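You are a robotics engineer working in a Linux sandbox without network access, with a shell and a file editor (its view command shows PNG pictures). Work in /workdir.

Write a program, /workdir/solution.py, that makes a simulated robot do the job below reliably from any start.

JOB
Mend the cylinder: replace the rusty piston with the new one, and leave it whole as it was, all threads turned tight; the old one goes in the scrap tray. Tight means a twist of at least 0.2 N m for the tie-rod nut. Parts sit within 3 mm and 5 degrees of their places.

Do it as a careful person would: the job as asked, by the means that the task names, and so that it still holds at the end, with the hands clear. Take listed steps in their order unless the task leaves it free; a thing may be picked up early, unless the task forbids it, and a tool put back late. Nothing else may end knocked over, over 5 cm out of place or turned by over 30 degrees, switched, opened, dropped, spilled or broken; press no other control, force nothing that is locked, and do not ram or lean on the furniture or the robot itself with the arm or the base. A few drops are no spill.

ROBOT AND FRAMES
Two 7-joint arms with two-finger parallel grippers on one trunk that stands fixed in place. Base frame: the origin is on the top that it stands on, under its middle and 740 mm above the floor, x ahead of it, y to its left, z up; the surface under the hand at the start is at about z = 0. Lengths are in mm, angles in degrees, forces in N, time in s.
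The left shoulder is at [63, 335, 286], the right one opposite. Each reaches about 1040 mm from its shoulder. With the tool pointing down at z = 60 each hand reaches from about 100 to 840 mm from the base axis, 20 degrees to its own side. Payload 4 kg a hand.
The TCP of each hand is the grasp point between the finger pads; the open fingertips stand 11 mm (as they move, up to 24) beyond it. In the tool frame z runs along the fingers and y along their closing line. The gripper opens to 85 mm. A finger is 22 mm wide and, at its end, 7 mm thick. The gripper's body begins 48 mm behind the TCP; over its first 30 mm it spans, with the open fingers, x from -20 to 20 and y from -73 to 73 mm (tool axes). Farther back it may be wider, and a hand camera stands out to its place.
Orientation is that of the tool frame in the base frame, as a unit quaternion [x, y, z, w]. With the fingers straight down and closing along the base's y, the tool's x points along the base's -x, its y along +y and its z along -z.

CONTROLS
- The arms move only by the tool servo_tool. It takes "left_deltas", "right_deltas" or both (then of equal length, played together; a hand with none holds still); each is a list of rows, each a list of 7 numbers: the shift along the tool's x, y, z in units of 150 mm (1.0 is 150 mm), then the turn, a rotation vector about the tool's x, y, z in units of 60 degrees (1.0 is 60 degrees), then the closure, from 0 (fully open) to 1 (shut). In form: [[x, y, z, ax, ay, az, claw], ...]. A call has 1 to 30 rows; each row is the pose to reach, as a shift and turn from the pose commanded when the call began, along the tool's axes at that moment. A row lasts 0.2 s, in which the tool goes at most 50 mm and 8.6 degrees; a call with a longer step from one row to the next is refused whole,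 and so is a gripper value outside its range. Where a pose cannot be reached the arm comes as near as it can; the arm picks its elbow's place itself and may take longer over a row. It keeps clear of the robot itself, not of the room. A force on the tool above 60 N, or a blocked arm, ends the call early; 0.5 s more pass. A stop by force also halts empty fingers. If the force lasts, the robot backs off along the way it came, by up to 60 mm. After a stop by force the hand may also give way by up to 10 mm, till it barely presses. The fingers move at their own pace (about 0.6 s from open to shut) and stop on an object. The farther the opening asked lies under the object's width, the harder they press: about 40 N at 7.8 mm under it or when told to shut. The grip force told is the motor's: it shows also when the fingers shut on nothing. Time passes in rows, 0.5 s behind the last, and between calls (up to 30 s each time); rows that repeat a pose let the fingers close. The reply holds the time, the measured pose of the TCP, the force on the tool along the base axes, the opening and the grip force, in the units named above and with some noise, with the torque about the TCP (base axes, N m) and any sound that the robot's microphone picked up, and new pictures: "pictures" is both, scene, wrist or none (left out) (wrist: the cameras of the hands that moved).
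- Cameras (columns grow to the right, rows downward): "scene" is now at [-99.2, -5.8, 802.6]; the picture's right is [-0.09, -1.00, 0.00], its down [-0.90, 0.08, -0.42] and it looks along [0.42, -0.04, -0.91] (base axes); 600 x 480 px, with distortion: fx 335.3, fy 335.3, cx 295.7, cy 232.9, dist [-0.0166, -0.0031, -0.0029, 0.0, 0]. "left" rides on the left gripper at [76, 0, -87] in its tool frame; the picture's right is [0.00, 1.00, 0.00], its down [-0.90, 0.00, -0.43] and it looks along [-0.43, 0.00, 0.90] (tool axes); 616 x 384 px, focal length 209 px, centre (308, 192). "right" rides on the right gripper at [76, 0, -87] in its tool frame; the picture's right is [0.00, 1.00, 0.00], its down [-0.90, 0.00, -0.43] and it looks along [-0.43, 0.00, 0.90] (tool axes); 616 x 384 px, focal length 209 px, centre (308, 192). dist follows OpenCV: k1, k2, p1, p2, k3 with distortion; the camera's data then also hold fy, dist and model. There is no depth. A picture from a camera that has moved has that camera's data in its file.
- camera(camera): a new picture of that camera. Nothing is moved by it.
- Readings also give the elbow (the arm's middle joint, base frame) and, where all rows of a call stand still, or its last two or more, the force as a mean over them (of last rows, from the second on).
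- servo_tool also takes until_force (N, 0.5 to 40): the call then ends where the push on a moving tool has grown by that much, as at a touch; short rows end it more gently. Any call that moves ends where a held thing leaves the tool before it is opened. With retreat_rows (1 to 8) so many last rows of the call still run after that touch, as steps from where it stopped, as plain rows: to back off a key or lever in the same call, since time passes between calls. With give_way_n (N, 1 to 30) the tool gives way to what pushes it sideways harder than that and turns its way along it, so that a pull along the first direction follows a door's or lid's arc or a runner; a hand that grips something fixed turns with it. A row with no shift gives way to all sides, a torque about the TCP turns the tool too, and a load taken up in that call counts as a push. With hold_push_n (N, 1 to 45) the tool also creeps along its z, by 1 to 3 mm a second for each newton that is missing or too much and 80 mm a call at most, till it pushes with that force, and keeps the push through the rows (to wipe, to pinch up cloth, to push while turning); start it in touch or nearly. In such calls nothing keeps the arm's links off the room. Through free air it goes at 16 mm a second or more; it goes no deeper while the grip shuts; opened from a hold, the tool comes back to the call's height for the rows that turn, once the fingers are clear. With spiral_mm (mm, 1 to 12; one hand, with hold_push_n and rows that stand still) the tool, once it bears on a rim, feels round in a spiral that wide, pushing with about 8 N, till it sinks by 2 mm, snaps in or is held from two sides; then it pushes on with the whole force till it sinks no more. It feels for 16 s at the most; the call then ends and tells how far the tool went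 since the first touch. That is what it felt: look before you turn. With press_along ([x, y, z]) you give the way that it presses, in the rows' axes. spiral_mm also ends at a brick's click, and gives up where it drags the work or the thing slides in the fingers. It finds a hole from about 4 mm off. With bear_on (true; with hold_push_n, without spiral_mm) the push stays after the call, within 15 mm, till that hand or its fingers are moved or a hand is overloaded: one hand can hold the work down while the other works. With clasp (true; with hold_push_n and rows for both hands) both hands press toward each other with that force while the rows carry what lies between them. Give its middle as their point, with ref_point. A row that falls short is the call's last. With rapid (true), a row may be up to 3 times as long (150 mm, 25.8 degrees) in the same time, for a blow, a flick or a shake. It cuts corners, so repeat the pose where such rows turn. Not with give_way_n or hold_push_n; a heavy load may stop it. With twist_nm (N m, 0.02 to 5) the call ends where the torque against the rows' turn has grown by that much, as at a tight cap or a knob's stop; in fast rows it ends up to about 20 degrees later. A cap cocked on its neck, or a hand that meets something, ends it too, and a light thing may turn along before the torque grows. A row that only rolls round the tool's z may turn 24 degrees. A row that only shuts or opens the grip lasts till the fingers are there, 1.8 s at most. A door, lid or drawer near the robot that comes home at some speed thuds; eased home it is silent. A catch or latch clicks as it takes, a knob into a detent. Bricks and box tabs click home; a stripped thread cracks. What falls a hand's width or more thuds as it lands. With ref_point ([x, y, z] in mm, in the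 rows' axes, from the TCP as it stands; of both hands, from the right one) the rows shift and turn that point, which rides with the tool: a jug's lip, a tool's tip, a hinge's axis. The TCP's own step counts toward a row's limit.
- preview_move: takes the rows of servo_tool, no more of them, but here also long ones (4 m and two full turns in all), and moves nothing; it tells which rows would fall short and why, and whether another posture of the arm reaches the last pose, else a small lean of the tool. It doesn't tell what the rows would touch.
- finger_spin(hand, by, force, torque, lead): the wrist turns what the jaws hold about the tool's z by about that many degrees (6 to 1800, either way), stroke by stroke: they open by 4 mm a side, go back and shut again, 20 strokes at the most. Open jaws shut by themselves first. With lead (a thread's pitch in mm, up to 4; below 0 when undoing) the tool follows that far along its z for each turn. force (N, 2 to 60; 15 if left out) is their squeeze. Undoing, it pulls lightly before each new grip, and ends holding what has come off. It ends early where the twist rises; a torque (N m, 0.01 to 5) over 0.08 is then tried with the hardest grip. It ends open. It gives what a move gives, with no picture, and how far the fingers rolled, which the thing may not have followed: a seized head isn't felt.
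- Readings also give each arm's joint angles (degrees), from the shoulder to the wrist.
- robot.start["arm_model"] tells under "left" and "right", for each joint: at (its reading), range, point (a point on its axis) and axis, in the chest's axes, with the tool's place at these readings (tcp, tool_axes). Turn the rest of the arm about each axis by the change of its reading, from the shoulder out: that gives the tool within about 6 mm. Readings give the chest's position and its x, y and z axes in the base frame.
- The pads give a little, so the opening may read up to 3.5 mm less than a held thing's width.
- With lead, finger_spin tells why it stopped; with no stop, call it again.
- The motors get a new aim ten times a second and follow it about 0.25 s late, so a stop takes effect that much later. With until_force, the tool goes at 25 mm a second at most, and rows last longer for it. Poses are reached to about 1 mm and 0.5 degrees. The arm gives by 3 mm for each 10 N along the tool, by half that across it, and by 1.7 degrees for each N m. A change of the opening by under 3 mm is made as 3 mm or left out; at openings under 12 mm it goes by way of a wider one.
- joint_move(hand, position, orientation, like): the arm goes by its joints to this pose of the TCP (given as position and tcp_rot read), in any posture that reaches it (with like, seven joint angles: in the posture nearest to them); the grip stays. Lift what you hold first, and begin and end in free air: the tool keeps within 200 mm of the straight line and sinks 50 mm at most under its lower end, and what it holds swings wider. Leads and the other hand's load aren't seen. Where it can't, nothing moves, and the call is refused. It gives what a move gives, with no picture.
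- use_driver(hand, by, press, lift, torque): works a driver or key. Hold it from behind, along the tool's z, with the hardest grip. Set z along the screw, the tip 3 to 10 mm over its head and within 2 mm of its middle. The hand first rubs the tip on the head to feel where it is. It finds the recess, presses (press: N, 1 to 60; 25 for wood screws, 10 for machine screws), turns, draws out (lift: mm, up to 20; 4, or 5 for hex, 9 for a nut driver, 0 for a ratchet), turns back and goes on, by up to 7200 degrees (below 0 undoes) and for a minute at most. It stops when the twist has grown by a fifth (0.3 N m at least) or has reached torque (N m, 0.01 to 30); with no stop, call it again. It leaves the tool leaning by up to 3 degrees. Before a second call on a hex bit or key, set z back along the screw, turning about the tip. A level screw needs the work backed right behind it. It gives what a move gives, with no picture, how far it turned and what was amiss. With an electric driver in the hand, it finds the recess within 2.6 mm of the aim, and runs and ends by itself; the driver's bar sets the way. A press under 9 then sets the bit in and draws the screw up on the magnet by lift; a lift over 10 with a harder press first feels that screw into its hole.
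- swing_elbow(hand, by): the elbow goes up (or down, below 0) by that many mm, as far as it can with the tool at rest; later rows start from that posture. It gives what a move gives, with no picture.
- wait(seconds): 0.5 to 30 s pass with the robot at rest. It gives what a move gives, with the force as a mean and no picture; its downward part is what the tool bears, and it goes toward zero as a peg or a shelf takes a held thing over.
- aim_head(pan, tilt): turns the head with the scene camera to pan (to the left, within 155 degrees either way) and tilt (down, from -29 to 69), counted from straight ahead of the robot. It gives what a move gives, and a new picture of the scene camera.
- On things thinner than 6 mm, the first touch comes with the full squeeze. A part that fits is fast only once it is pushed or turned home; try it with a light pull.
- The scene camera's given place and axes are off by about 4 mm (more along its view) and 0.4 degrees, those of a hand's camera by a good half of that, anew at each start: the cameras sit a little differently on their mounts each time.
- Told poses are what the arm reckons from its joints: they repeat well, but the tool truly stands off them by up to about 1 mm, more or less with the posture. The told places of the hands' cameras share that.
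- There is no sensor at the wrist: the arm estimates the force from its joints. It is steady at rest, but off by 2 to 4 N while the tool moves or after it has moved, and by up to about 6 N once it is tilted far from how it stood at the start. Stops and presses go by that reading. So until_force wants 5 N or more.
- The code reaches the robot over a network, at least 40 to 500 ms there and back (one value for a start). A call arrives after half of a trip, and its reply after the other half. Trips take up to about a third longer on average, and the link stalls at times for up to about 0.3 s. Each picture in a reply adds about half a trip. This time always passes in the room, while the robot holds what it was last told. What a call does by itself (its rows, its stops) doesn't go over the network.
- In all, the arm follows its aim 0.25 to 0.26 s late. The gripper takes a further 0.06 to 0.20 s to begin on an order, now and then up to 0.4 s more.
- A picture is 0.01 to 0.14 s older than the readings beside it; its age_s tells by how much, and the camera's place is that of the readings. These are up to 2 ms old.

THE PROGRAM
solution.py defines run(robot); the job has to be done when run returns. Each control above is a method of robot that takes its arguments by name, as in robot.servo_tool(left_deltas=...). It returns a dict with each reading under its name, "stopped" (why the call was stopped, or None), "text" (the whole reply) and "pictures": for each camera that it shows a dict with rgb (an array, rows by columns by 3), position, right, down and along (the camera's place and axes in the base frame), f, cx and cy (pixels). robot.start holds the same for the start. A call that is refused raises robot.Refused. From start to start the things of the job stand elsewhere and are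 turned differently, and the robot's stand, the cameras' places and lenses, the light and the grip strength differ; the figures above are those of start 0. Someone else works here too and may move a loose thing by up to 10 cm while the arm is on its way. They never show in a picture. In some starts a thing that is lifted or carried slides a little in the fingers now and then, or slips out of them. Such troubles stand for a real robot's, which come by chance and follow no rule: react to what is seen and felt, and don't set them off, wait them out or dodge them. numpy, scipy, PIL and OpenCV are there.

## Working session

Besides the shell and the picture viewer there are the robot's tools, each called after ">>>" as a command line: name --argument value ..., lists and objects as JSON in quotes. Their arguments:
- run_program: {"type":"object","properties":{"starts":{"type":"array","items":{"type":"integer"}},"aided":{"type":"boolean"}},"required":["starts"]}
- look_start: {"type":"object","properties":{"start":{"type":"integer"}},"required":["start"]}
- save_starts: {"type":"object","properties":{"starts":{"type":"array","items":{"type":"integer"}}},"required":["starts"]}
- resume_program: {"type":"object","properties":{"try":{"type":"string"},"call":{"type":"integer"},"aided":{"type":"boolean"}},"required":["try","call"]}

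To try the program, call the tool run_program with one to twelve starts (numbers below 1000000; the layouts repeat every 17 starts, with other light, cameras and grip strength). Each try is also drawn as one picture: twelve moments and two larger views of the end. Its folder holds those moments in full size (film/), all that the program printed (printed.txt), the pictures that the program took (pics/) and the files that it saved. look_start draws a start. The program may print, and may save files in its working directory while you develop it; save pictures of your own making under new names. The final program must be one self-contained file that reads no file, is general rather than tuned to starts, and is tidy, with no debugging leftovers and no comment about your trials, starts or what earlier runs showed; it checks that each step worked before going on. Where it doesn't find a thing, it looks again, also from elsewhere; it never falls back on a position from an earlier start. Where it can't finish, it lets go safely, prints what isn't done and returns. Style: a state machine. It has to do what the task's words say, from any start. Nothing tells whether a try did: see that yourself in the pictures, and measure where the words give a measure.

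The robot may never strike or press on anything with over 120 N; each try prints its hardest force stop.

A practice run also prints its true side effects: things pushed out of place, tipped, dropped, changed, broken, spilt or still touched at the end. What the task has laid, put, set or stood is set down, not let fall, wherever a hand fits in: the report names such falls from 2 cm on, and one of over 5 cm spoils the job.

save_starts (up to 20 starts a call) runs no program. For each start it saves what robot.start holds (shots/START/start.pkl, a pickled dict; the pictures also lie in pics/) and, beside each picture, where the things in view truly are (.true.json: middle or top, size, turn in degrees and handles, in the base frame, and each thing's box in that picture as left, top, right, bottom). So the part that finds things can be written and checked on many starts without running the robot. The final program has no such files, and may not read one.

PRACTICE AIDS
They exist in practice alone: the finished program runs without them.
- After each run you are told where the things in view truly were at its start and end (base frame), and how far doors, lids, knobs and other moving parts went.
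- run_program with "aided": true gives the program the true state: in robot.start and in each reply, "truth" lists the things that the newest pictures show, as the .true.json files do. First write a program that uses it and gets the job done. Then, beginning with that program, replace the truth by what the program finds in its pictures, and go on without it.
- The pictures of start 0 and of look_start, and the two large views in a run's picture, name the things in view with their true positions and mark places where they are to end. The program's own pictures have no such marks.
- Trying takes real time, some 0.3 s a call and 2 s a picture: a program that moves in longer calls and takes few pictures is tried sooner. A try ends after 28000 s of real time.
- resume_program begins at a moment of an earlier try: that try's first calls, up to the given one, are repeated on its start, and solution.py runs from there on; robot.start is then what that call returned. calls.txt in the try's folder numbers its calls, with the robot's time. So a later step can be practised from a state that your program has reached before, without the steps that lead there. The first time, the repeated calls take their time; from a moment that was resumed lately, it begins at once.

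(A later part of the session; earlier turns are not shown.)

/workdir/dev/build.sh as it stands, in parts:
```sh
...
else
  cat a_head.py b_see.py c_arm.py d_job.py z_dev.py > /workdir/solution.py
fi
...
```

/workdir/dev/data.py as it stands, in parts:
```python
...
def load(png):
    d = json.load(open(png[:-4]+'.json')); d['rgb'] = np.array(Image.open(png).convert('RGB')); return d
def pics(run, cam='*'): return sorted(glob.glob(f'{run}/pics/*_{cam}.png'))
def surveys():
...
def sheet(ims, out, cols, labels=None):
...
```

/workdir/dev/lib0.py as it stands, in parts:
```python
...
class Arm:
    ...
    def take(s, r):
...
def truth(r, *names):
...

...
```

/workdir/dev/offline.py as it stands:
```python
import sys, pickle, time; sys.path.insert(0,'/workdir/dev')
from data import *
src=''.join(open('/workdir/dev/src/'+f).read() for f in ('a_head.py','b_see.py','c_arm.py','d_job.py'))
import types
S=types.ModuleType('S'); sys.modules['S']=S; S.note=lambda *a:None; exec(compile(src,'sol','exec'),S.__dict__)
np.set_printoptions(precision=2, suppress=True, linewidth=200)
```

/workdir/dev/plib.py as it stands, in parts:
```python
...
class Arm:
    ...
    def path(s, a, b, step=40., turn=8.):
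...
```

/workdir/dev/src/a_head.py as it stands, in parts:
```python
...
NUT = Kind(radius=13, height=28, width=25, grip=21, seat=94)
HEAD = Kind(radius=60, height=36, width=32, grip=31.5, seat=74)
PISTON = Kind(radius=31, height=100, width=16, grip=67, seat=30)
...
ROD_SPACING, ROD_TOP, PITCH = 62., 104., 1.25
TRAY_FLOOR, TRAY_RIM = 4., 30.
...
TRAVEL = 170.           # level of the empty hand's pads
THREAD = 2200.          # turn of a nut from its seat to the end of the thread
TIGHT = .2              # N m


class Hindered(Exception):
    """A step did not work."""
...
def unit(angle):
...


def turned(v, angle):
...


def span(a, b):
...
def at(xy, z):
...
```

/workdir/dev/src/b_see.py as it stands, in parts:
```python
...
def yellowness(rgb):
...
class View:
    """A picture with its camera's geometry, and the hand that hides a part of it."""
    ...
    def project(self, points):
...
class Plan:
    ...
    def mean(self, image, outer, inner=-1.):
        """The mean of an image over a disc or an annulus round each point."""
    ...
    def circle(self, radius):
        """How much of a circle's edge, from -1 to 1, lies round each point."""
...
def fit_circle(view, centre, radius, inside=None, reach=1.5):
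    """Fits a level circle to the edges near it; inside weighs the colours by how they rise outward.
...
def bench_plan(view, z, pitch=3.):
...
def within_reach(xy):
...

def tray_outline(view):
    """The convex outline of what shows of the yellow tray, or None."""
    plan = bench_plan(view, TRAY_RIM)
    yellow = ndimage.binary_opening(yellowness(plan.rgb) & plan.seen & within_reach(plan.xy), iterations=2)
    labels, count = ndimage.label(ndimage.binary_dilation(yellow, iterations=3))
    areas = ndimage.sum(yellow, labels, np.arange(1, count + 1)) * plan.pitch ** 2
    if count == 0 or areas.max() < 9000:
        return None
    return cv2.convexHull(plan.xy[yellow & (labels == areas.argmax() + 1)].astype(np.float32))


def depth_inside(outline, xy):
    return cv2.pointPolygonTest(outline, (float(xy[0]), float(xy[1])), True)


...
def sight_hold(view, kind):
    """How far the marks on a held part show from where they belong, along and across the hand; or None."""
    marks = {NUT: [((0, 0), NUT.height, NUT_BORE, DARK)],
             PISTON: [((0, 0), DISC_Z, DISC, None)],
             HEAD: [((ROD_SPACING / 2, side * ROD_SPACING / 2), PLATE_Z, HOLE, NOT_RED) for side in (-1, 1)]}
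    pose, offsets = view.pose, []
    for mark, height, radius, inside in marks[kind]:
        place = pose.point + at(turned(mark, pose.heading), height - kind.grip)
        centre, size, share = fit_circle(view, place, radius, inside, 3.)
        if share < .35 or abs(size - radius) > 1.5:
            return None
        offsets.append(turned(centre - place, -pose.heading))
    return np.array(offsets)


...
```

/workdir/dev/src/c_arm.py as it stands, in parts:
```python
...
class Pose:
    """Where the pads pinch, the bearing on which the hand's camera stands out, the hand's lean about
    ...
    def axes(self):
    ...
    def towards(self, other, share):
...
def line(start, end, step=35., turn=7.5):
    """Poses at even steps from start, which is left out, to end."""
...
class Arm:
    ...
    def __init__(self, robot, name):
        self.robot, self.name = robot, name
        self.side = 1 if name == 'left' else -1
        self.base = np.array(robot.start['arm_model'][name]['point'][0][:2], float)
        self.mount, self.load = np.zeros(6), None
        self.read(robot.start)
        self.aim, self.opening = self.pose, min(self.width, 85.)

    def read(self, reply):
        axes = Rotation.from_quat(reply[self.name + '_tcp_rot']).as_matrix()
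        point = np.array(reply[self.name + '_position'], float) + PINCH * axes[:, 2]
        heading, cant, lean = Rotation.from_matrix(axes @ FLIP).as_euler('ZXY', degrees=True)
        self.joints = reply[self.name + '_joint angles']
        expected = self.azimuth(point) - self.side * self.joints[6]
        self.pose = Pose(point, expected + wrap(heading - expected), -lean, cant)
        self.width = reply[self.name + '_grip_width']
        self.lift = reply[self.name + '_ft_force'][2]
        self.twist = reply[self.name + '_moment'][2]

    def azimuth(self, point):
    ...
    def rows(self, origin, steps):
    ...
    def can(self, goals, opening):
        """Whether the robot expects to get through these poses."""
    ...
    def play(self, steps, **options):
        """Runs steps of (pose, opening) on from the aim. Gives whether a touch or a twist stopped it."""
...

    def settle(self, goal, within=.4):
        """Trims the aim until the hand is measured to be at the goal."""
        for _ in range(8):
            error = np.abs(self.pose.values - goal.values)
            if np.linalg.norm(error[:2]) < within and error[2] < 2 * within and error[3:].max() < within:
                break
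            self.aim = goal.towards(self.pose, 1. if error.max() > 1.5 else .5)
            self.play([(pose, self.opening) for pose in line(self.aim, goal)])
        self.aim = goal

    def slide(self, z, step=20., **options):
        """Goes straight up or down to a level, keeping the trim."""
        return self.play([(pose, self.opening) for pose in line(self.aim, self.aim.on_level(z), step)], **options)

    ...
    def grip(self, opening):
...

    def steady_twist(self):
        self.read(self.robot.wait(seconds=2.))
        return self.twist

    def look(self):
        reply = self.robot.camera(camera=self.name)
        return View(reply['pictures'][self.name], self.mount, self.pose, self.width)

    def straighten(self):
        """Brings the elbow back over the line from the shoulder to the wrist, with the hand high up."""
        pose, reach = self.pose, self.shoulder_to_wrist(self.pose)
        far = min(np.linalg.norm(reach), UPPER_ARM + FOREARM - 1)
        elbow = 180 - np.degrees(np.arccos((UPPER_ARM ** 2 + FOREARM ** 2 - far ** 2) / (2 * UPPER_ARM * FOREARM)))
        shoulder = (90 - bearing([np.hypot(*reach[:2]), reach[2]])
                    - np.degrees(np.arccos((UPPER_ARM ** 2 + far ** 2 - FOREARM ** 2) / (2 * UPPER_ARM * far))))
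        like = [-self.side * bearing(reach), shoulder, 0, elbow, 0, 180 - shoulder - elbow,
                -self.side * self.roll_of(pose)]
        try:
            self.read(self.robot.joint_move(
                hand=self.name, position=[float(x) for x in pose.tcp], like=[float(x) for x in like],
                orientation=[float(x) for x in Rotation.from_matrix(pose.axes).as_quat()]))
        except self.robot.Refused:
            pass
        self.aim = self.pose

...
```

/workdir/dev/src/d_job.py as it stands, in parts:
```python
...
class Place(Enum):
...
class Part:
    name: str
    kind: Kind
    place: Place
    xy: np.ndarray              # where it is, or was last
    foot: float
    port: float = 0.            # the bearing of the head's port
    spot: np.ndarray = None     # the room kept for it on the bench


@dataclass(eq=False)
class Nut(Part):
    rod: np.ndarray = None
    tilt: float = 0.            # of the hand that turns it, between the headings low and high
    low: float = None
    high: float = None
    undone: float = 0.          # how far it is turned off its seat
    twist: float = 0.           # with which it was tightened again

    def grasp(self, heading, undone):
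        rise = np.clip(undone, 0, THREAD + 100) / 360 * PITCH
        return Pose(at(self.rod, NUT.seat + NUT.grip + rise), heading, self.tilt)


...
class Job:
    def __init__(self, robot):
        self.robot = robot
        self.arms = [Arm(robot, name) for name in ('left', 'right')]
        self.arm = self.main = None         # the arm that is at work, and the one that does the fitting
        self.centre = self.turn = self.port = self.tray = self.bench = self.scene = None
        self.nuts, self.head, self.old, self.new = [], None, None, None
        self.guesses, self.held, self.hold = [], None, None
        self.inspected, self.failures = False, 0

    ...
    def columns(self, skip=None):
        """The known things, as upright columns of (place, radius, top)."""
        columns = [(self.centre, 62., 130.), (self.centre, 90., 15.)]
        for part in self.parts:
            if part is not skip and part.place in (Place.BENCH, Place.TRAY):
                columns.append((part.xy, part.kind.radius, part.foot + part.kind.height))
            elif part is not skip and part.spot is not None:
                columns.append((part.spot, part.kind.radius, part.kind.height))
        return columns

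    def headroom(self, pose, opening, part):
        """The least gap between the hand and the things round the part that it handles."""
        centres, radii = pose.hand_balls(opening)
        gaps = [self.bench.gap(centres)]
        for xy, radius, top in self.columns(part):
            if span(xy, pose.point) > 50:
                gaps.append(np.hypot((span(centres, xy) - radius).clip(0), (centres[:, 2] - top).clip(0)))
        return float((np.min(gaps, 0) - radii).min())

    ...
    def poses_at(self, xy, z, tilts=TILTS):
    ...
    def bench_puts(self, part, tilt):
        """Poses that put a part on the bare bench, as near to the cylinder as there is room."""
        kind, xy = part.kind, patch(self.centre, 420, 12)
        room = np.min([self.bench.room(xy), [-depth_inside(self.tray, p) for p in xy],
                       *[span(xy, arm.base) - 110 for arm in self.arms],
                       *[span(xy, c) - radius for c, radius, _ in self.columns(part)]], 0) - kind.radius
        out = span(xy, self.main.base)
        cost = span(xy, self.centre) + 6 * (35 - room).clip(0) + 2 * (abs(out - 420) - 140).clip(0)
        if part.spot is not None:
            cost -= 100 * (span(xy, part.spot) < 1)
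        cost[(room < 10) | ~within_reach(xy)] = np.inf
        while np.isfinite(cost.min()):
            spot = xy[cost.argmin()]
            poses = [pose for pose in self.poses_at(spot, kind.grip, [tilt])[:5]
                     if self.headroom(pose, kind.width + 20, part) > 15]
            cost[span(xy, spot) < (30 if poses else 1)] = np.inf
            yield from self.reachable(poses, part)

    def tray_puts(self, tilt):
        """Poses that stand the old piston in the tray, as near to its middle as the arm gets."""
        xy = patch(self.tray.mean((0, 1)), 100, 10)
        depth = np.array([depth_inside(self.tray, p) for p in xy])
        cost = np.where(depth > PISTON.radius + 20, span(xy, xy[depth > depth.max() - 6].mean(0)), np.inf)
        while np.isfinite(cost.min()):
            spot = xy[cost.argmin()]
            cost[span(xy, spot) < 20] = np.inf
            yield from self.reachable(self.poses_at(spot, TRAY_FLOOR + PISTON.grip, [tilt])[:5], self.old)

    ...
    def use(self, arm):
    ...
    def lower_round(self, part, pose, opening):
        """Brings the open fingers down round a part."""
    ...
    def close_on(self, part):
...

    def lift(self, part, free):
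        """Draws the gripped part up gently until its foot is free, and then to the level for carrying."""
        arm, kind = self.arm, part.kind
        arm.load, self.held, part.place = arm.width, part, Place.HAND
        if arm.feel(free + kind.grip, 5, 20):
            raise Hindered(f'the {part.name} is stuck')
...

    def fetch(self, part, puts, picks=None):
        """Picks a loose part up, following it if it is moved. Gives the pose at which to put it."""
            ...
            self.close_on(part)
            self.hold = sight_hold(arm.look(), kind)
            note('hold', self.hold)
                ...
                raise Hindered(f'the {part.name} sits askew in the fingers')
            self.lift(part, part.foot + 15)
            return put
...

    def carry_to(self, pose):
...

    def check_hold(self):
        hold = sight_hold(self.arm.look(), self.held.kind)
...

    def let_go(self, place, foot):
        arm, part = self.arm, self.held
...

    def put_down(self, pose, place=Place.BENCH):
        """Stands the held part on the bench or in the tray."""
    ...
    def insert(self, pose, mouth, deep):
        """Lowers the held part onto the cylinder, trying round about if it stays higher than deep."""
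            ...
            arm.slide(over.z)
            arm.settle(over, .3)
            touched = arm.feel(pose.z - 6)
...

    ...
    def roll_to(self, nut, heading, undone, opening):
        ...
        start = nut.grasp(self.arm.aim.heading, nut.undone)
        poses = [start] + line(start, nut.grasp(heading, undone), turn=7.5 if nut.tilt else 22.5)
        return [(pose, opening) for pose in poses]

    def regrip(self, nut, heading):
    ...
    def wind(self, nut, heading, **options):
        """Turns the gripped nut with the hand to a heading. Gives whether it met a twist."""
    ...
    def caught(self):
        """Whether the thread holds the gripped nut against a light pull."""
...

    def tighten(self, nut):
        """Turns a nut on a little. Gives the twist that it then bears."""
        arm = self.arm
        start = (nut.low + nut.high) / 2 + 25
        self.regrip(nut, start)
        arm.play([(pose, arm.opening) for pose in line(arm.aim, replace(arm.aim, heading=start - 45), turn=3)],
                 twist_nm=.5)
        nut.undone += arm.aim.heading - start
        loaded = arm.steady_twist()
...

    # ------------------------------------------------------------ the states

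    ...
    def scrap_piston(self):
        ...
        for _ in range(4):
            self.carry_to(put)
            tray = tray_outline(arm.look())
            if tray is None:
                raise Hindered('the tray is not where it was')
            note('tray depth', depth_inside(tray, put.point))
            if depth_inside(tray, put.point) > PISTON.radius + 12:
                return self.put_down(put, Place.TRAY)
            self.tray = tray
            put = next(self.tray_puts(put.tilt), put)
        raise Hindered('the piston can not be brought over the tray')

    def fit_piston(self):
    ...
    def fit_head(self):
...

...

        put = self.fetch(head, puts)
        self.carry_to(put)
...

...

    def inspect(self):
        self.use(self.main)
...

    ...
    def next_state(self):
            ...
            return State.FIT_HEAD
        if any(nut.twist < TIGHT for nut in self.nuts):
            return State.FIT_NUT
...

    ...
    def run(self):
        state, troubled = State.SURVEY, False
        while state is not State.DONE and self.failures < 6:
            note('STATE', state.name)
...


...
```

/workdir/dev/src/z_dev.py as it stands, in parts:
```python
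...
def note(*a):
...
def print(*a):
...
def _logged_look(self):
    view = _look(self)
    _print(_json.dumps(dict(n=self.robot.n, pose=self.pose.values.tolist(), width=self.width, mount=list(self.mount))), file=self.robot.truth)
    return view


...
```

```bash
cd /workdir; cat >> dev/offline.py <<'E'
import cv2
def views(run):
    """call number -> (View, truth, file)"""
    f=[p for p in pics(run) if not os.path.basename(p).startswith('000')]
    L=[json.loads(l) for l in open(run+'/truth.jsonl')]
    cams=[l for l in L if 'cam' in l]; poses={l['n']:l for l in L if 'pose' in l}
    assert len(f)==len(cams),(len(f),len(cams))
    out={}
    for p,c in zip(f,cams):
        out[c['n']]=(p,c['truth'],poses.get(c['n']))
    return out
def view(entry):
    p,T,q=entry
    if q is None: return S.View(load(p))
    v=np.array(q['pose']); return S.View(load(p),np.array(q['mount']),S.Pose(v[:3],*v[3:]),q['width'])
def tr(entry,name): return [t for t in entry[1] if name in t['name']]
E
cat > /tmp/t.py <<'E'
exec(open('/workdir/dev/offline.py').read())
V=views('/workdir/runs/015_start54'); W=views('/workdir/runs/015_start53')
print(list(V)); print(list(W))
sheet([view(V[k]).rgb for k in (246,349,365,396)],'/tmp/a.png',2,[246,349,365,396])
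E
python3 /tmp/t.py; grep -n "hold now None" -B22 runs/015_start53/log.txt | grep -v "n=1 o\|preview" | sed -E 's/ Mz.*w / w /; s/head [^;]*;.*//' | cut -c1-150
```

```text
[5, 6, 7, 10, 14, 17, 20, 23, 26, 246, 253, 255, 262, 284, 286, 294, 298, 308, 310, 321, 325, 339, 341, 345, 349, 363, 365, 370, 374, 376, 380, 384, 396, 399, 401, 406, 410]
[5, 6, 7, 11, 15, 18, 21, 366, 384, 386, 391, 395, 409, 411, 416, 420, 437, 439, 443, 447, 461, 463, 473, 477, 491, 493, 500, 504, 519, 522, 524, 528, 532, 662, 664, 675, 679, 729, 731, 739, 743, 884, 886, 894, 898, 911, 913, 921, 925, 938, 940, 946, 950]
402-383 t687.0 servo r  n=21 o=36 p 167.1 392.6 188.3 h-38.1 t-22.3 c-0.4 F -0.1 0.6 -0.8 w 36.1 0.1 q 68 61 -15 30 -6 80 -113  
403-384 camera camera=right
404-  T new 171,392,50 y16.0 t0; 
405-385 t688.1 servo r  n=2 o=36 p 172.6 390.8 130.7 h-38.5 t-22.0 c-0.1 F 0.6 -0.5 -0.5 w 36.1 0.0 q 67 62 -15 38 -6 71 -110  
406-386 camera camera=right
407-  T new 171,392,50 y16.0 t0; 
410-389 t692.7 servo r until_force=9 n=12 o=36 p 172.1 391.0 66.4 h-38.5 t-21.9 c-0.1 F 0.7 1.9 -0.8 w 36.1 0.1 q 67 65 -15 43 -7 63 -108  
411-390 t694.1 servo r  n=2 o=6 p 172.1 390.9 66.5 h-38.5 t-21.9 c0.0 F 0.5 1.2 -0.2 w 15.7 41.2 q 67 65 -15 43 -7 63 -108  
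412-391 camera camera=right
413-  T new 171,392,50 y16.0 t0; 
414-# hold [[ 1.06 -0.63]]
415-392 t695.3 servo r until_force=20 n=3 o=6 p 172.0 390.7 81.7 h-38.5 t-21.8 c-0.1 F 0.2 0.4 -5.4 w 15.7 40.7 q 67 64 -15 42 -7 65 -109  
416-393 t697.3 servo r  n=7 o=6 p 171.3 390.4 213.6 h-38.7 t-21.9 c0.0 F 2.0 0.3 -6.1 w 15.7 40.5 q 69 60 -14 27 -7 83 -113  
417-394 t700.0 servo r  n=11 o=6 p 147.2 210.3 216.0 h41.1 t-22.1 c-0.1 F 0.0 0.7 -3.4 w 15.7 41.5 q 65 54 -26 42 6 102 -43  
418-395 camera camera=right
419-  T new 146,210,199 y96.0 t0; 
420:# hold now None
```

View /tmp/a.png

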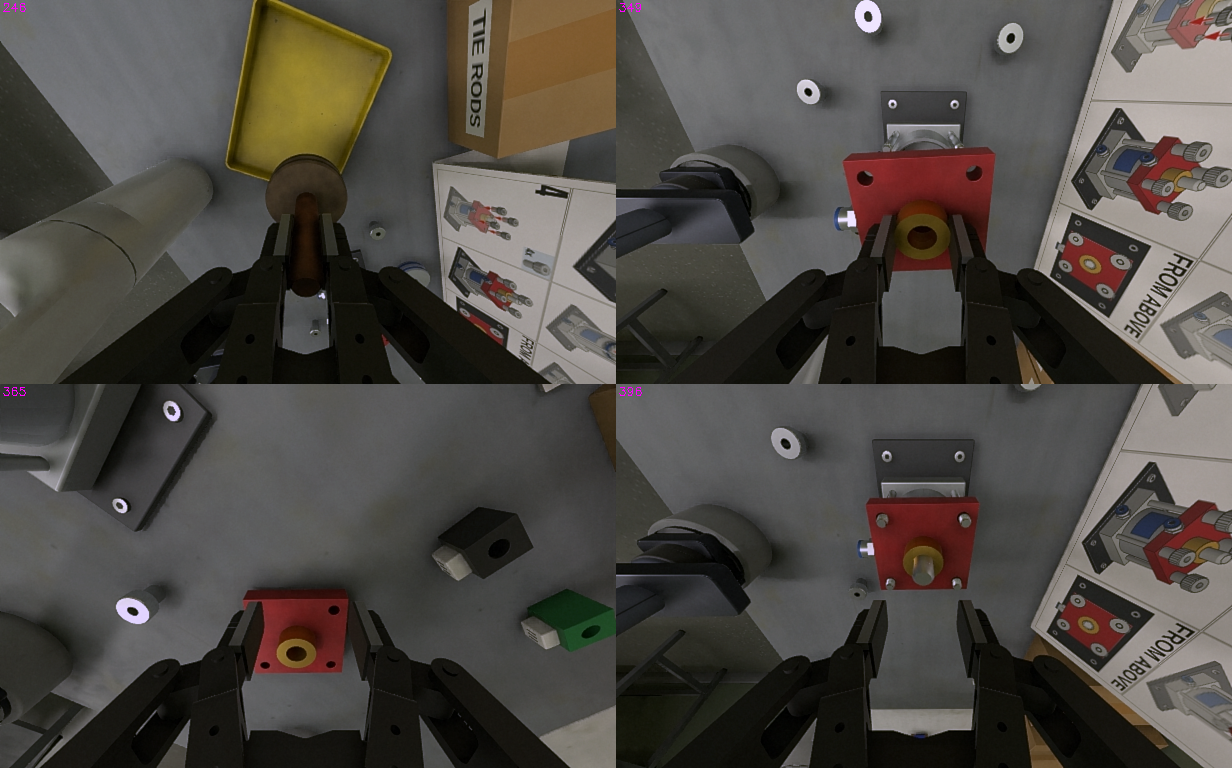

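```bash
cd /workdir; cat > /tmp/t.py <<'E'
exec(open('/workdir/dev/offline.py').read())
for run in sorted(glob.glob('/workdir/runs/015_*'))[1:2]:
    V=views(run); L=open(run+'/log.txt').read().split('\n')
    import re
    holds=[int(L[i-2].split()[0]) for i,l in enumerate(L) if l.startswith('# hold')]
    for n in holds:
        v=view(V[n]); p=v.pose; d=v.picture
        c=(np.array(d['position'])-p.tcp)@p.axes
        kind=S.NUT if 23<v.opening<27 else S.HEAD if v.opening>30 else S.PISTON
        h=S.sight_hold(v,kind)
        A=np.array([d['right'],d['down'],d['along']]).T
        print(n,'cam in tool',c,(p.axes.T@A)[:,0]*57.3,'tilt %.0f'%p.tilt,None if h is None else h.ravel(), d.get('age_s'))
W=views('/workdir/runs/015_start53')
sheet([cv2.resize(view(W[k]).rgb[130:290,208:408],None,fx=2,fy=2,interpolation=cv2.INTER_CUBIC) for k in (391,395,443,447,921,925)],'/tmp/a.png',3,[391,395,443,447,921,925])
E
python3 /tmp/t.py
```

```text
391 cam in tool [   1.71  216.08 -205.83] [-37.77 -40.33  15.17] tilt -22 None 0.036
395 cam in tool [-136.46  226.49  -36.89] [19.53 53.29 -7.86] tilt -22 None 0.042
416 cam in tool [ 152.85 -314.72  -51.26] [-56.98   5.97  -0.14] tilt 0 None 0.016
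420 cam in tool [ 83.32  69.95 -50.82] [-36.77  43.95  -0.12] tilt -0 [-0.73 -0.26] 0.031
443 cam in tool [  30.31  138.05 -122.54] [-15.26  55.23  -0.45] tilt 0 [-0.66  0.15 -0.61  0.04] 0.046
447 cam in tool [  11.8   -72.95 -124.55] [56.61  8.87  0.41] tilt 0 None 0.049
473 cam in tool [ 75.29   2.66 -87.77] [-0.62 57.3   0.33] tilt 0 [-0.76 -2.19 -0.18 -1.67] 0.031
477 cam in tool [ 75.43   1.04 -84.76] [-0.29 57.3  -0.6 ] tilt -0 [ 1.34 -1.63  1.83 -3.27] 0.024
500 cam in tool [ 75.02  -0.78 -86.77] [ 0.87 57.29 -0.14] tilt 0 [ 0.45 -0.83 -0.4  -0.46] 0.022
504 cam in tool [ 76.18  -0.22 -87.06] [-0.13 57.3  -0.19] tilt -0 [ 1.58 -0.51  1.84 -0.35] 0.038
528 cam in tool [ -55.27  -42.02 -245.77] [-25.05  51.53   0.07] tilt 0 None 0.032
532 cam in tool [-29.54  46.02 -88.14] [-57.28   1.66  -0.37] tilt 0 None 0.021
675 cam in tool [ 81.81 338.03 -88.65] [-53.04  21.7    0.  ] tilt 0 None 0.04
679 cam in tool [-95.43 117.15 -87.33] [-55.18 -15.43  -0.09] tilt -0 None 0.033
739 cam in tool [ -93.85 -204.29  -68.84] [ 49.82  26.34 -10.35] tilt -12 None 0.033
743 cam in tool [-91.44  83.13 -68.19] [-13.98 -55.52   2.35] tilt -12 None 0.024
894 cam in tool [-101.13  -32.67  -68.7 ] [-28.33  49.81  -0.12] tilt -0 None 0.027
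898 cam in tool [-39.96  57.63 -67.09] [  6.86 -56.89  -0.71] tilt -0 None 0.041
921 cam in tool [  91.38 -139.51  -86.66] [55.24 15.23  0.03] tilt 0 None 0.019
925 cam in tool [ 75.6    0.6  -88.25] [-0.72 57.3  -0.14] tilt 0 [-0.92 -0.22] 0.041
946 cam in tool [ 75.9    1.52 -87.6 ] [-0.08 57.3  -0.12] tilt -0 [ 0.11 -2.12] 0.039
950 cam in tool [ 75.34  -1.91 -86.01] [ 0.54 57.3   0.14] tilt -0 [0.41 0.92] 0.043
```

View /tmp/a.png

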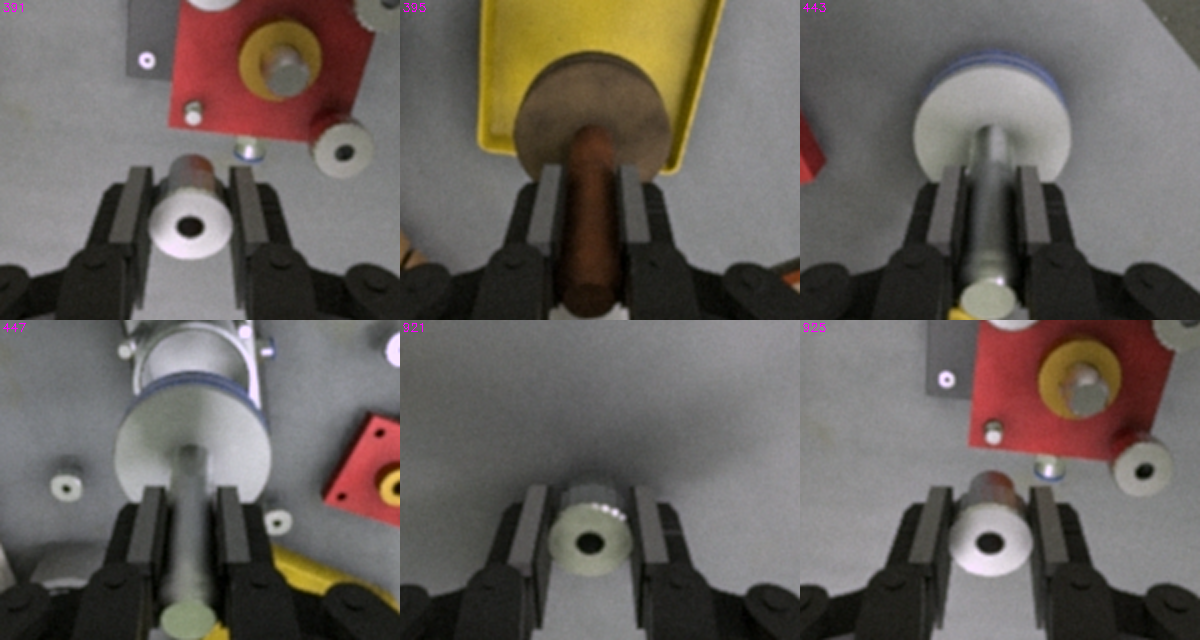

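```bash
cd /workdir; sed -i "s|def pics(run, cam='\*'): return sorted(glob.glob(f'{run}/pics/\*_{cam}.png'))|def pics(run, cam='*'): return sorted(glob.glob(f'{run}/pics/*_{cam}.png'), key=lambda p: (int(os.path.basename(p).split('_')[0]), p))|" dev/data.py; python3 /tmp/t.py; sed -n 395,397p runs/015_start53/calls.txt
```

```text
391 cam in tool [ 76.44   0.21 -87.05] [-0.11 57.3  -0.05] tilt -22 [ 1.06 -0.63] 0.016
395 cam in tool [ 75.39   0.42 -86.49] [-0.06 57.3   0.01] tilt -22 None 0.031
416 cam in tool [ 75.68   0.58 -86.96] [-0.01 57.3   0.01] tilt 0 [-0.21 -0.74] 0.046
420 cam in tool [ 75.11  -0.09 -86.81] [-0.05 57.31  0.07] tilt -0 [-0.51  0.11] 0.049
443 cam in tool [ 75.55   0.77 -86.67] [-0.11 57.3  -0.06] tilt 0 [-0.31 -1.19 -0.32 -1.11] 0.031
447 cam in tool [ 75.95   0.44 -86.4 ] [ 0.06 57.3  -0.03] tilt 0 [ 0.6  -0.82  0.74 -1.32] 0.024
473 cam in tool [ 75.25   0.29 -86.87] [ 0.05 57.3  -0.14] tilt 0 [ 0.15 -1.3   0.22 -0.85] 0.022
477 cam in tool [ 76.03   0.63 -86.56] [-0.01 57.3  -0.19] tilt -0 [ 1.16 -1.4   1.26 -1.33] 0.038
500 cam in tool [ 75.5    0.67 -86.77] [-0.1  57.3  -0.07] tilt 0 [-0.02 -1.21 -0.28 -0.73] 0.026
504 cam in tool [ 75.78   0.38 -86.96] [-0.03 57.3  -0.14] tilt -0 [ 0.91 -0.83  0.52 -0.66] 0.032
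528 cam in tool [ 75.98   1.17 -86.62] [-0.07 57.3  -0.02] tilt 0 [ 0.65 -1.49] 0.04
532 cam in tool [ 75.13   0.84 -86.67] [-0.15 57.3  -0.01] tilt 0 [-0.  -1.1] 0.033
675 cam in tool [ 75.14   0.25 -86.89] [-0.03 57.3   0.08] tilt 0 [-0.04 -0.47] 0.033
679 cam in tool [ 75.36  -0.61 -86.79] [ 0.01 57.3   0.07] tilt -0 [0.49 0.41] 0.024
739 cam in tool [ 75.45   0.54 -86.88] [-0.02 57.3  -0.02] tilt -12 [-0.2  -0.93] 0.027
743 cam in tool [ 76.11   0.92 -86.5 ] [ 0.07 57.3   0.  ] tilt -12 [ 0.34 -1.42] 0.041
894 cam in tool [ 75.23   0.3  -86.7 ] [ 0.03 57.3  -0.02] tilt -0 [ 0.21 -0.75] 0.019
898 cam in tool [ 75.29  -0.32 -87.17] [-0.15 57.3   0.07] tilt -0 [0.32 0.28] 0.041
921 cam in tool [ 76.05   0.78 -87.18] [-0.08 57.3  -0.04] tilt 0 [-0.08 -1.24] 0.039
925 cam in tool [ 75.45  -0.63 -87.05] [-0.03 57.3   0.04] tilt 0 [-0.68  0.23] 0.043
946 cam in tool [ 75.84   0.4  -86.6 ] [-0.06 57.3  -0.03] tilt -0 [ 0.01 -0.77] 0.031
950 cam in tool [ 75.7   -0.66 -86.81] [ 0.07 57.3   0.09] tilt -0 [-0.21  0.32] 0.036
395 700.0 s camera
396 700.9 s servo_tool
397 700.9 s preview_move
```

```bash
cd /workdir; cat > /tmp/t.py <<'E'
exec(open('/workdir/dev/offline.py').read())
for run in sorted(glob.glob('/workdir/runs/015_*')):
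    V=views(run); rows=[]
    for n,e in V.items():
        if e[2] is None or n<9: continue
        d=json.load(open(e[0][:-4]+'.json')); v=np.array(e[2]['pose']); p=S.Pose(v[:3],*v[3:])
        rows.append((n,p,np.array(d['position'])))
    A=np.concatenate([np.c_[p.axes,np.eye(3)[:,:2]] for n,p,c in rows]); b=np.concatenate([c-p.tcp for n,p,c in rows])
    x=np.linalg.lstsq(A,b,rcond=None)[0]; r=(b-A@x).reshape(-1,3)
    print(run,x,'rms',r.std(0))
    if '53' in run:
        for (n,p,c),q in list(zip(rows,r))[:16]: print(n,p.values,c-p.tcp-p.axes@x[:3])
E
python3 /tmp/t.py; cat runs/015_start53/pics/$(ls runs/015_start53/pics | grep right.json | sed -n 5p)
```

```text
/workdir/runs/015_start51 [ 75.67   0.07 -87.13  -0.21  -0.13] rms [0.2  0.18 0.14]
/workdir/runs/015_start53 [ 75.66   0.01 -86.76   0.27  -0.55] rms [0.24 0.2  0.19]
11 [143.2  203.66 319.8   81.08  -0.16  -0.01] [ 0.23 -0.38  0.16]
15 [142.94 210.1  240.2   81.08   0.01  -0.16] [ 0.5  -0.66 -0.17]
18 [142.8  209.9  169.9  -38.68  -0.     0.  ] [ 0.35 -0.5  -0.16]
21 [143.36 209.84 169.9   41.33  -0.03   0.25] [ 0.09 -0.29  0.18]
366 [179.71 -97.76 214.2   62.67   0.16   0.04] [ 0.32 -0.27 -0.26]
384 [167.07 392.58 188.27 -38.12 -22.32  -0.39] [ 0.41 -0.32  0.07]
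386 [172.58 390.81 130.74 -38.55 -21.96  -0.1 ] [ 0.4  -0.72  0.14]
391 [172.12 390.93  66.54 -38.54 -21.87   0.05] [ 0.54 -0.67 -0.02]
395 [147.23 210.27 215.95  41.06 -22.08  -0.11] [ 0.   -0.54 -0.15]
409 [374.92  -6.19 189.9   45.9    0.11  -0.04] [ 0.3  -0.75  0.  ]
411 [373.6  -6.9 129.7  45.9  -0.    0. ] [-0.06 -0.42  0.04]
416 [373.42  -6.49  66.6   45.39   0.11  -0.04] [ 0.42 -0.38  0.2 ]
420 [145.98 209.18 216.2   80.92  -0.09   0.07] [-0.19 -0.52  0.06]
437 [290.38  90.39 125.9   61.18  -0.1    0.06] [-0.13 -0.97 -0.23]
439 [289.99  87.76  65.6   60.77  -0.16  -0.04] [ 0.78 -0.15 -0.05]
443 [291.17  88.8   31.8   60.83   0.33   0.34] [ 0.61 -0.46 -0.09]
/workdir/runs/015_start54 [ 75.68  -0.01 -86.85  -0.54  -0.16] rms [0.28 0.16 0.27]
{"position": [202.2, 162.1, 269.5], "right": [-0.6247, -0.7808, 0.0017], "down": [-0.7046, 0.5647, 0.4296], "along": [-0.3364, 0.2673, -0.903], "f": 209.2, "cx": 308.0, "cy": 192.0, "age_s": 0.02}
```

```bash
cd /workdir; cat > /tmp/t.py <<'E'
exec(open('/workdir/dev/offline.py').read())
W=views('/workdir/runs/015_start53'); V=views('/workdir/runs/015_start54'); U=views('/workdir/runs/015_start51')
ims=[]
for e in (W[391],W[395],W[420],V[294],V[298],U[277]):
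    v=view(e); im=cv2.resize(v.rgb[110:320,208:408],None,fx=2,fy=2,interpolation=cv2.INTER_CUBIC); p=v.pose
    for h,r,ins in ((24,30.3,None),(24,30.3,S.LIGHT),(100,7.5,None),(100,7.5,S.LIGHT)):
        c,s,sh=S.fit_circle(v,p.point+[0,0,h-67],r,ins,3.); print(h,S.turned(c-p.point,-p.heading),'%.1f %.2f'%(s,sh),end=' | ')
        for u in (v.project(S.at(c[:2]+s*S.unit(np.arange(0,360,15)),c[2]))-[208,110]+.5)*2-.5: cv2.circle(im,(int(round(u[0])),int(round(u[1]))),1,(255,0,0) if ins is None else (0,255,0),-1)
    print(); ims.append(im)
sheet(ims,'/tmp/a.png',3)
E
python3 /tmp/t.py
```

```text
24 [ 1.06 -0.63] 31.3 0.40 | 24 [ 1.16 -0.6 ] 31.2 0.38 | 100 [0. 0.] 7.5 0.00 | 100 [0. 0.] 7.5 0.00 | 
24 [ 0.28 -0.66] 31.2 0.33 | 24 [ 0.69 -0.93] 31.0 0.33 | 100 [0. 0.] 7.5 0.00 | 100 [0. 0.] 7.5 0.00 | 
24 [-0.51  0.11] 30.4 0.44 | 24 [-0.4   0.11] 30.3 0.48 | 100 [-0.55  0.66] 7.2 0.48 | 100 [-1.25 -0.78] 7.0 0.38 | 
24 [0.3  1.01] 30.5 0.42 | 24 [0.97 0.47] 29.7 0.40 | 100 [0.67 0.3 ] 6.0 0.62 | 100 [-1.33  0.99] 7.4 0.21 | 
24 [3.94 1.82] 29.9 0.29 | 24 [1.24 1.86] 29.7 0.40 | 100 [ 1.08 -0.54] 7.3 0.29 | 100 [1.97 0.94] 7.7 0.35 | 
24 [ 0.79 -0.54] 30.3 0.50 | 24 [ 0.81 -0.54] 30.2 0.48 | 100 [-0.57  0.29] 6.8 0.40 | 100 [-0.83  0.17] 7.0 0.33 | 
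```

View /tmp/a.png

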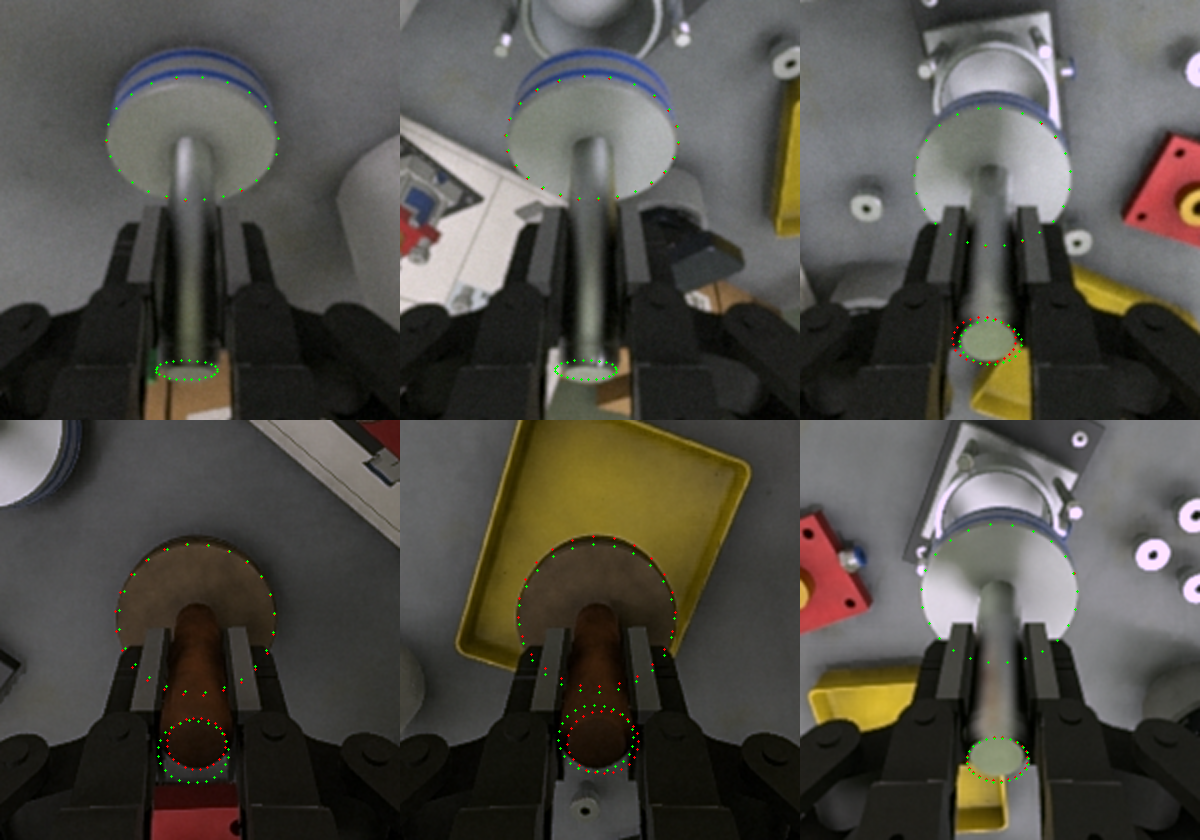

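```bash
cd /workdir; cat > dev/ed.py <<'E'
class F:
    def __init__(s,name): s.p='/workdir/dev/src/'+name; s.s=open(s.p).read()
    def rep(s,a,b):
        assert s.s.count(a)==1,(s.s.count(a),a); s.s=s.s.replace(a,b); return s
    def between(s,a,b,new):
        assert s.s.count(a)==1,(s.s.count(a),a)
        i=s.s.index(a); j=s.s.index(b,i+len(a)) if b else len(s.s); s.s=s.s[:i]+new+s.s[j:]; return s
    def __enter__(s): return s
    def __exit__(s,e,*a):
        if e is None: open(s.p,'w').write(s.s)
E
python3 - <<'E'
import sys; sys.path.insert(0,'/workdir/dev')
from ed import F
with F('a_head.py') as f:
    f.rep("TIGHT = .2              # N m\n","TIGHT = .3              # N m that a nut has to withstand: more than is asked, as the reading is noisy\n")
with F('b_see.py') as f:
    f.between("def tray_outline(view):","def depth_inside",'''def tray_outline(view):
    """The corners of what shows of the yellow tray, or None."""
    plan = bench_plan(view, TRAY_RIM)
    yellow = ndimage.binary_opening(yellowness(plan.rgb) & plan.seen & within_reach(plan.xy), iterations=2)
    labels, count = ndimage.label(ndimage.binary_dilation(yellow, iterations=3))
    areas = ndimage.sum(yellow, labels, np.arange(1, count + 1)) * plan.pitch ** 2
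    if count == 0 or areas.max() < 9000:
        return None
    return cv2.boxPoints(cv2.minAreaRect(plan.xy[yellow & (labels == areas.argmax() + 1)].astype(np.float32)))


''')
    f.rep("if share < .35 or abs(size - radius) > 1.5:","if share < .22 or abs(size - radius) > 1.5:")
with F('c_arm.py') as f:
    f.rep('''        self.aim, self.opening = self.pose, min(self.width, 85.)
''','''        self.aim, self.opening = self.pose, min(self.width, 85.)
        self.camera = (robot.start['pictures'][name]['position'] - self.pose.tcp) @ self.pose.axes
''')
    f.rep("        self.lift = reply[self.name + '_ft_force'][2]\n        self.twist = reply[self.name + '_moment'][2]\n","")
    f.between("    def steady_twist(self):","    def straighten",'''    def look(self):
        reply = self.robot.camera(camera=self.name)
        self.read(reply)
        picture = dict(reply['pictures'][self.name], position=self.pose.tcp + self.pose.axes @ self.camera)
        return View(picture, self.mount, self.pose, self.width)

''')
    f.between("    def settle(","    def slide",'''    def settle(self, goal, within=.6):
        """Trims the aim until the hand is measured to be at the goal."""
        for _ in range(6):
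            error = np.abs(self.pose.values - goal.values)
            if np.linalg.norm(error[:2]) < within and error[2] < 1.5 and error[3:].max() < .5:
                break
            self.aim = goal.towards(self.pose, 1. if error.max() > 1.5 else .5)
            self.play([(pose, self.opening) for pose in line(self.aim, goal)])
        self.aim = goal

''')
with F('d_job.py') as f:
    f.s=f.s.replace("self.tray.mean((0, 1))","self.tray.mean(0)")
    f.rep("    spot: np.ndarray = None     # the room kept for it on the bench\n","    spot: np.ndarray = None     # the room kept for it on the bench\n    regrasps: int = 0\n")
    f.rep("    twist: float = 0.           # with which it was tightened again\n","    tightened: int = 0          # how often it has been found tight since it went back on\n")
    f.rep("        self.guesses, self.held, self.hold = [], None, None\n","        self.guesses, self.held, self.askew = [], None, 0.\n")
    f.rep("if span(xy, pose.point) > 50:","if xy is not self.centre or span(xy, pose.point) > 50:")
    f.rep("columns.append((part.xy, part.kind.radius, part.foot + part.kind.height))","columns.append((part.xy, part.kind.radius + 10, part.foot + part.kind.height))")
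    f.rep("columns.append((part.spot, part.kind.radius, part.kind.height))","columns.append((part.spot, part.kind.radius + 10, part.kind.height))")
    f.between("        depth = np.array([depth_inside(self.tray, p) for p in xy])","        while np.isfinite",'''        inside = np.array([depth_inside(self.tray, p) for p in xy]) > PISTON.radius + 25
        cost = np.where(inside, span(xy, self.tray.mean(0)), np.inf)
''')
    f.between("            self.hold = sight_hold(arm.look(), kind)","            self.lift(part, part.foot + 15)","")
    f.between("    def check_hold(self):","    def let_go",'''    def bring_over(self, pose):
        """Carries the held part over its place and checks how it sits. Gives the pose that suits that."""
        part = self.held
        self.carry_to(pose)
        offsets = sight_hold(self.arm.look(), part.kind)
        note('hold', offsets)
        if offsets is not None and abs(offsets).max() < 2:
            askew = np.degrees((offsets[0, 0] - offsets[-1, 0]) / ROD_SPACING)
            return Pose(pose.point - at(offsets[:, 0].mean() / 2 * unit(pose.heading), 0), pose.heading - askew, pose.tilt)
        part.regrasps += 1
        if part.regrasps % 3:
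            raise Hindered(f'the {part.name} has slid in the fingers')
        return pose

''')
    f.rep("arm.settle(over, .3)","arm.settle(over, .45)")
    f.rep("turn=7.5 if nut.tilt else 22.5","turn=7.5 if nut.tilt else 13.")
    f.between("    def tighten(self, nut):","    # ------------------------------------------------------------ the states",'''    def tighten(self, nut):
        """Turns a nut on as hard as the pads can. Gives whether it then withstands a fresh grip."""
        self.regrip(nut, nut.high)
        self.wind(nut, nut.high - 75, twist_nm=3 * TIGHT)
        self.regrip(nut, nut.high)
        return self.wind(nut, nut.high - 35, twist_nm=TIGHT)

''')
    f.rep('''        self.carry_to(put)
        self.check_hold()
        self.insert(put, ROD_TOP + PISTON.grip, seated + 6)
''','''        self.insert(self.bring_over(put), ROD_TOP + PISTON.grip, seated + 8)
''')
    f.between("        put = self.fetch(head, puts)","    def inspect",'''        put = self.bring_over(self.fetch(head, puts))
        self.insert(put, PISTON.seat + PISTON.height + HEAD.grip, seated + 5)
        self.let_go(Place.CYLINDER, HEAD.seat)
        head.port, head.spot = self.port, None

    def fit_nut(self):
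        self.use(self.main)
        arm, nut = self.arm, min(self.nuts, key=lambda nut: nut.tightened)
        start = nut.grasp(nut.high, nut.undone)
        if nut.place is Place.CYLINDER:
            self.lower_round(nut, start, NUT.width + 9)
            self.close_on(nut)
        else:
            self.fetch(nut, lambda grasp: [start], lambda: self.poses_at(nut.xy, nut.foot + NUT.grip, [nut.tilt]))
            self.insert(self.bring_over(start), ROD_TOP + NUT.grip, ROD_TOP + NUT.grip + 3)
        if nut.undone >= THREAD:
            self.take(nut)
            nut.undone = THREAD - 300
            self.wind(nut, nut.low)
            nut.undone += 300
            if not self.caught():
                nut.undone = THREAD
                raise Hindered('a nut does not take the thread')
            arm.load, self.held, nut.place, nut.xy, nut.foot = None, None, Place.CYLINDER, nut.rod, NUT.seat
        while True:
            self.regrip(nut, nut.high)
            if self.wind(nut, nut.low, twist_nm=TIGHT) and self.tighten(nut):
                break
            if nut.undone < -1000:
                nut.undone = 0.
                raise Hindered('a nut does not get tight')
        note('tight', nut.undone)
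        nut.undone, nut.tightened = 0., nut.tightened + 1
        arm.grip(NUT.width + 9)
        arm.slide(TRAVEL)

''')
    f.rep('''        arm, kind = self.arm, part.kind
        arm.load, self.held, part.place = arm.width, part, Place.HAND
''','''        arm, kind = self.arm, part.kind
        self.take(part)
''')
    f.rep('''    def lift(self, part, free):''','''    def take(self, part):
        self.arm.load, self.held, part.place = self.arm.width, part, Place.HAND

    def lift(self, part, free):''')
    f.rep("if any(nut.twist < TIGHT for nut in self.nuts):","if any(nut.tightened < 2 for nut in self.nuts):")
    f.rep("self.failures < 6","self.failures < 10")
    f.rep('''            if depth_inside(tray, put.point) > PISTON.radius + 12:
                return self.put_down(put, Place.TRAY)
            self.tray = tray
''','''            self.tray = tray
            if depth_inside(tray, put.point) > PISTON.radius + 15:
                return self.put_down(put, Place.TRAY)
''')
with F('z_dev.py') as f:
    f.rep("mount=list(self.mount))","mount=list(self.mount), position=list(view.picture['position']))")
E
sed -i "s|v=np.array(q\['pose'\]); return S.View(load(p),|v=np.array(q['pose']); d=load(p); d['position']=q.get('position',d['position']); return S.View(d,|" dev/offline.py
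cat > dev/sm.sh <<'E'
#!/bin/bash
# sm.sh batch : the notes of each run
for r in /workdir/runs/$1_*; do echo "== $(basename $r) L$(( ${r##*start} % 17 ))"; grep '^#' $r/log.txt | sed -E 's/^# //; s/STATE (REMOVE_|FIT_)?//; s/calibrated \[[^]]*\] \[[^]]*\] [^ ]* /cal /; s/PRINT [A-Z_]*:/!!/; s/(\.[0-9])[0-9]+/\1/g; s/np.float64//g; s/  */ /g; s/\[ /[/g; s/\[\[/[/; s/\]\]/]/; s/SURVEY|MEASURE//' | tr '\n' ' ' | cut -c1-${W:-900}; echo; done
E
chmod +x dev/sm.sh; dev/build.sh dev
```

```text
1296 /workdir/solution.py
```

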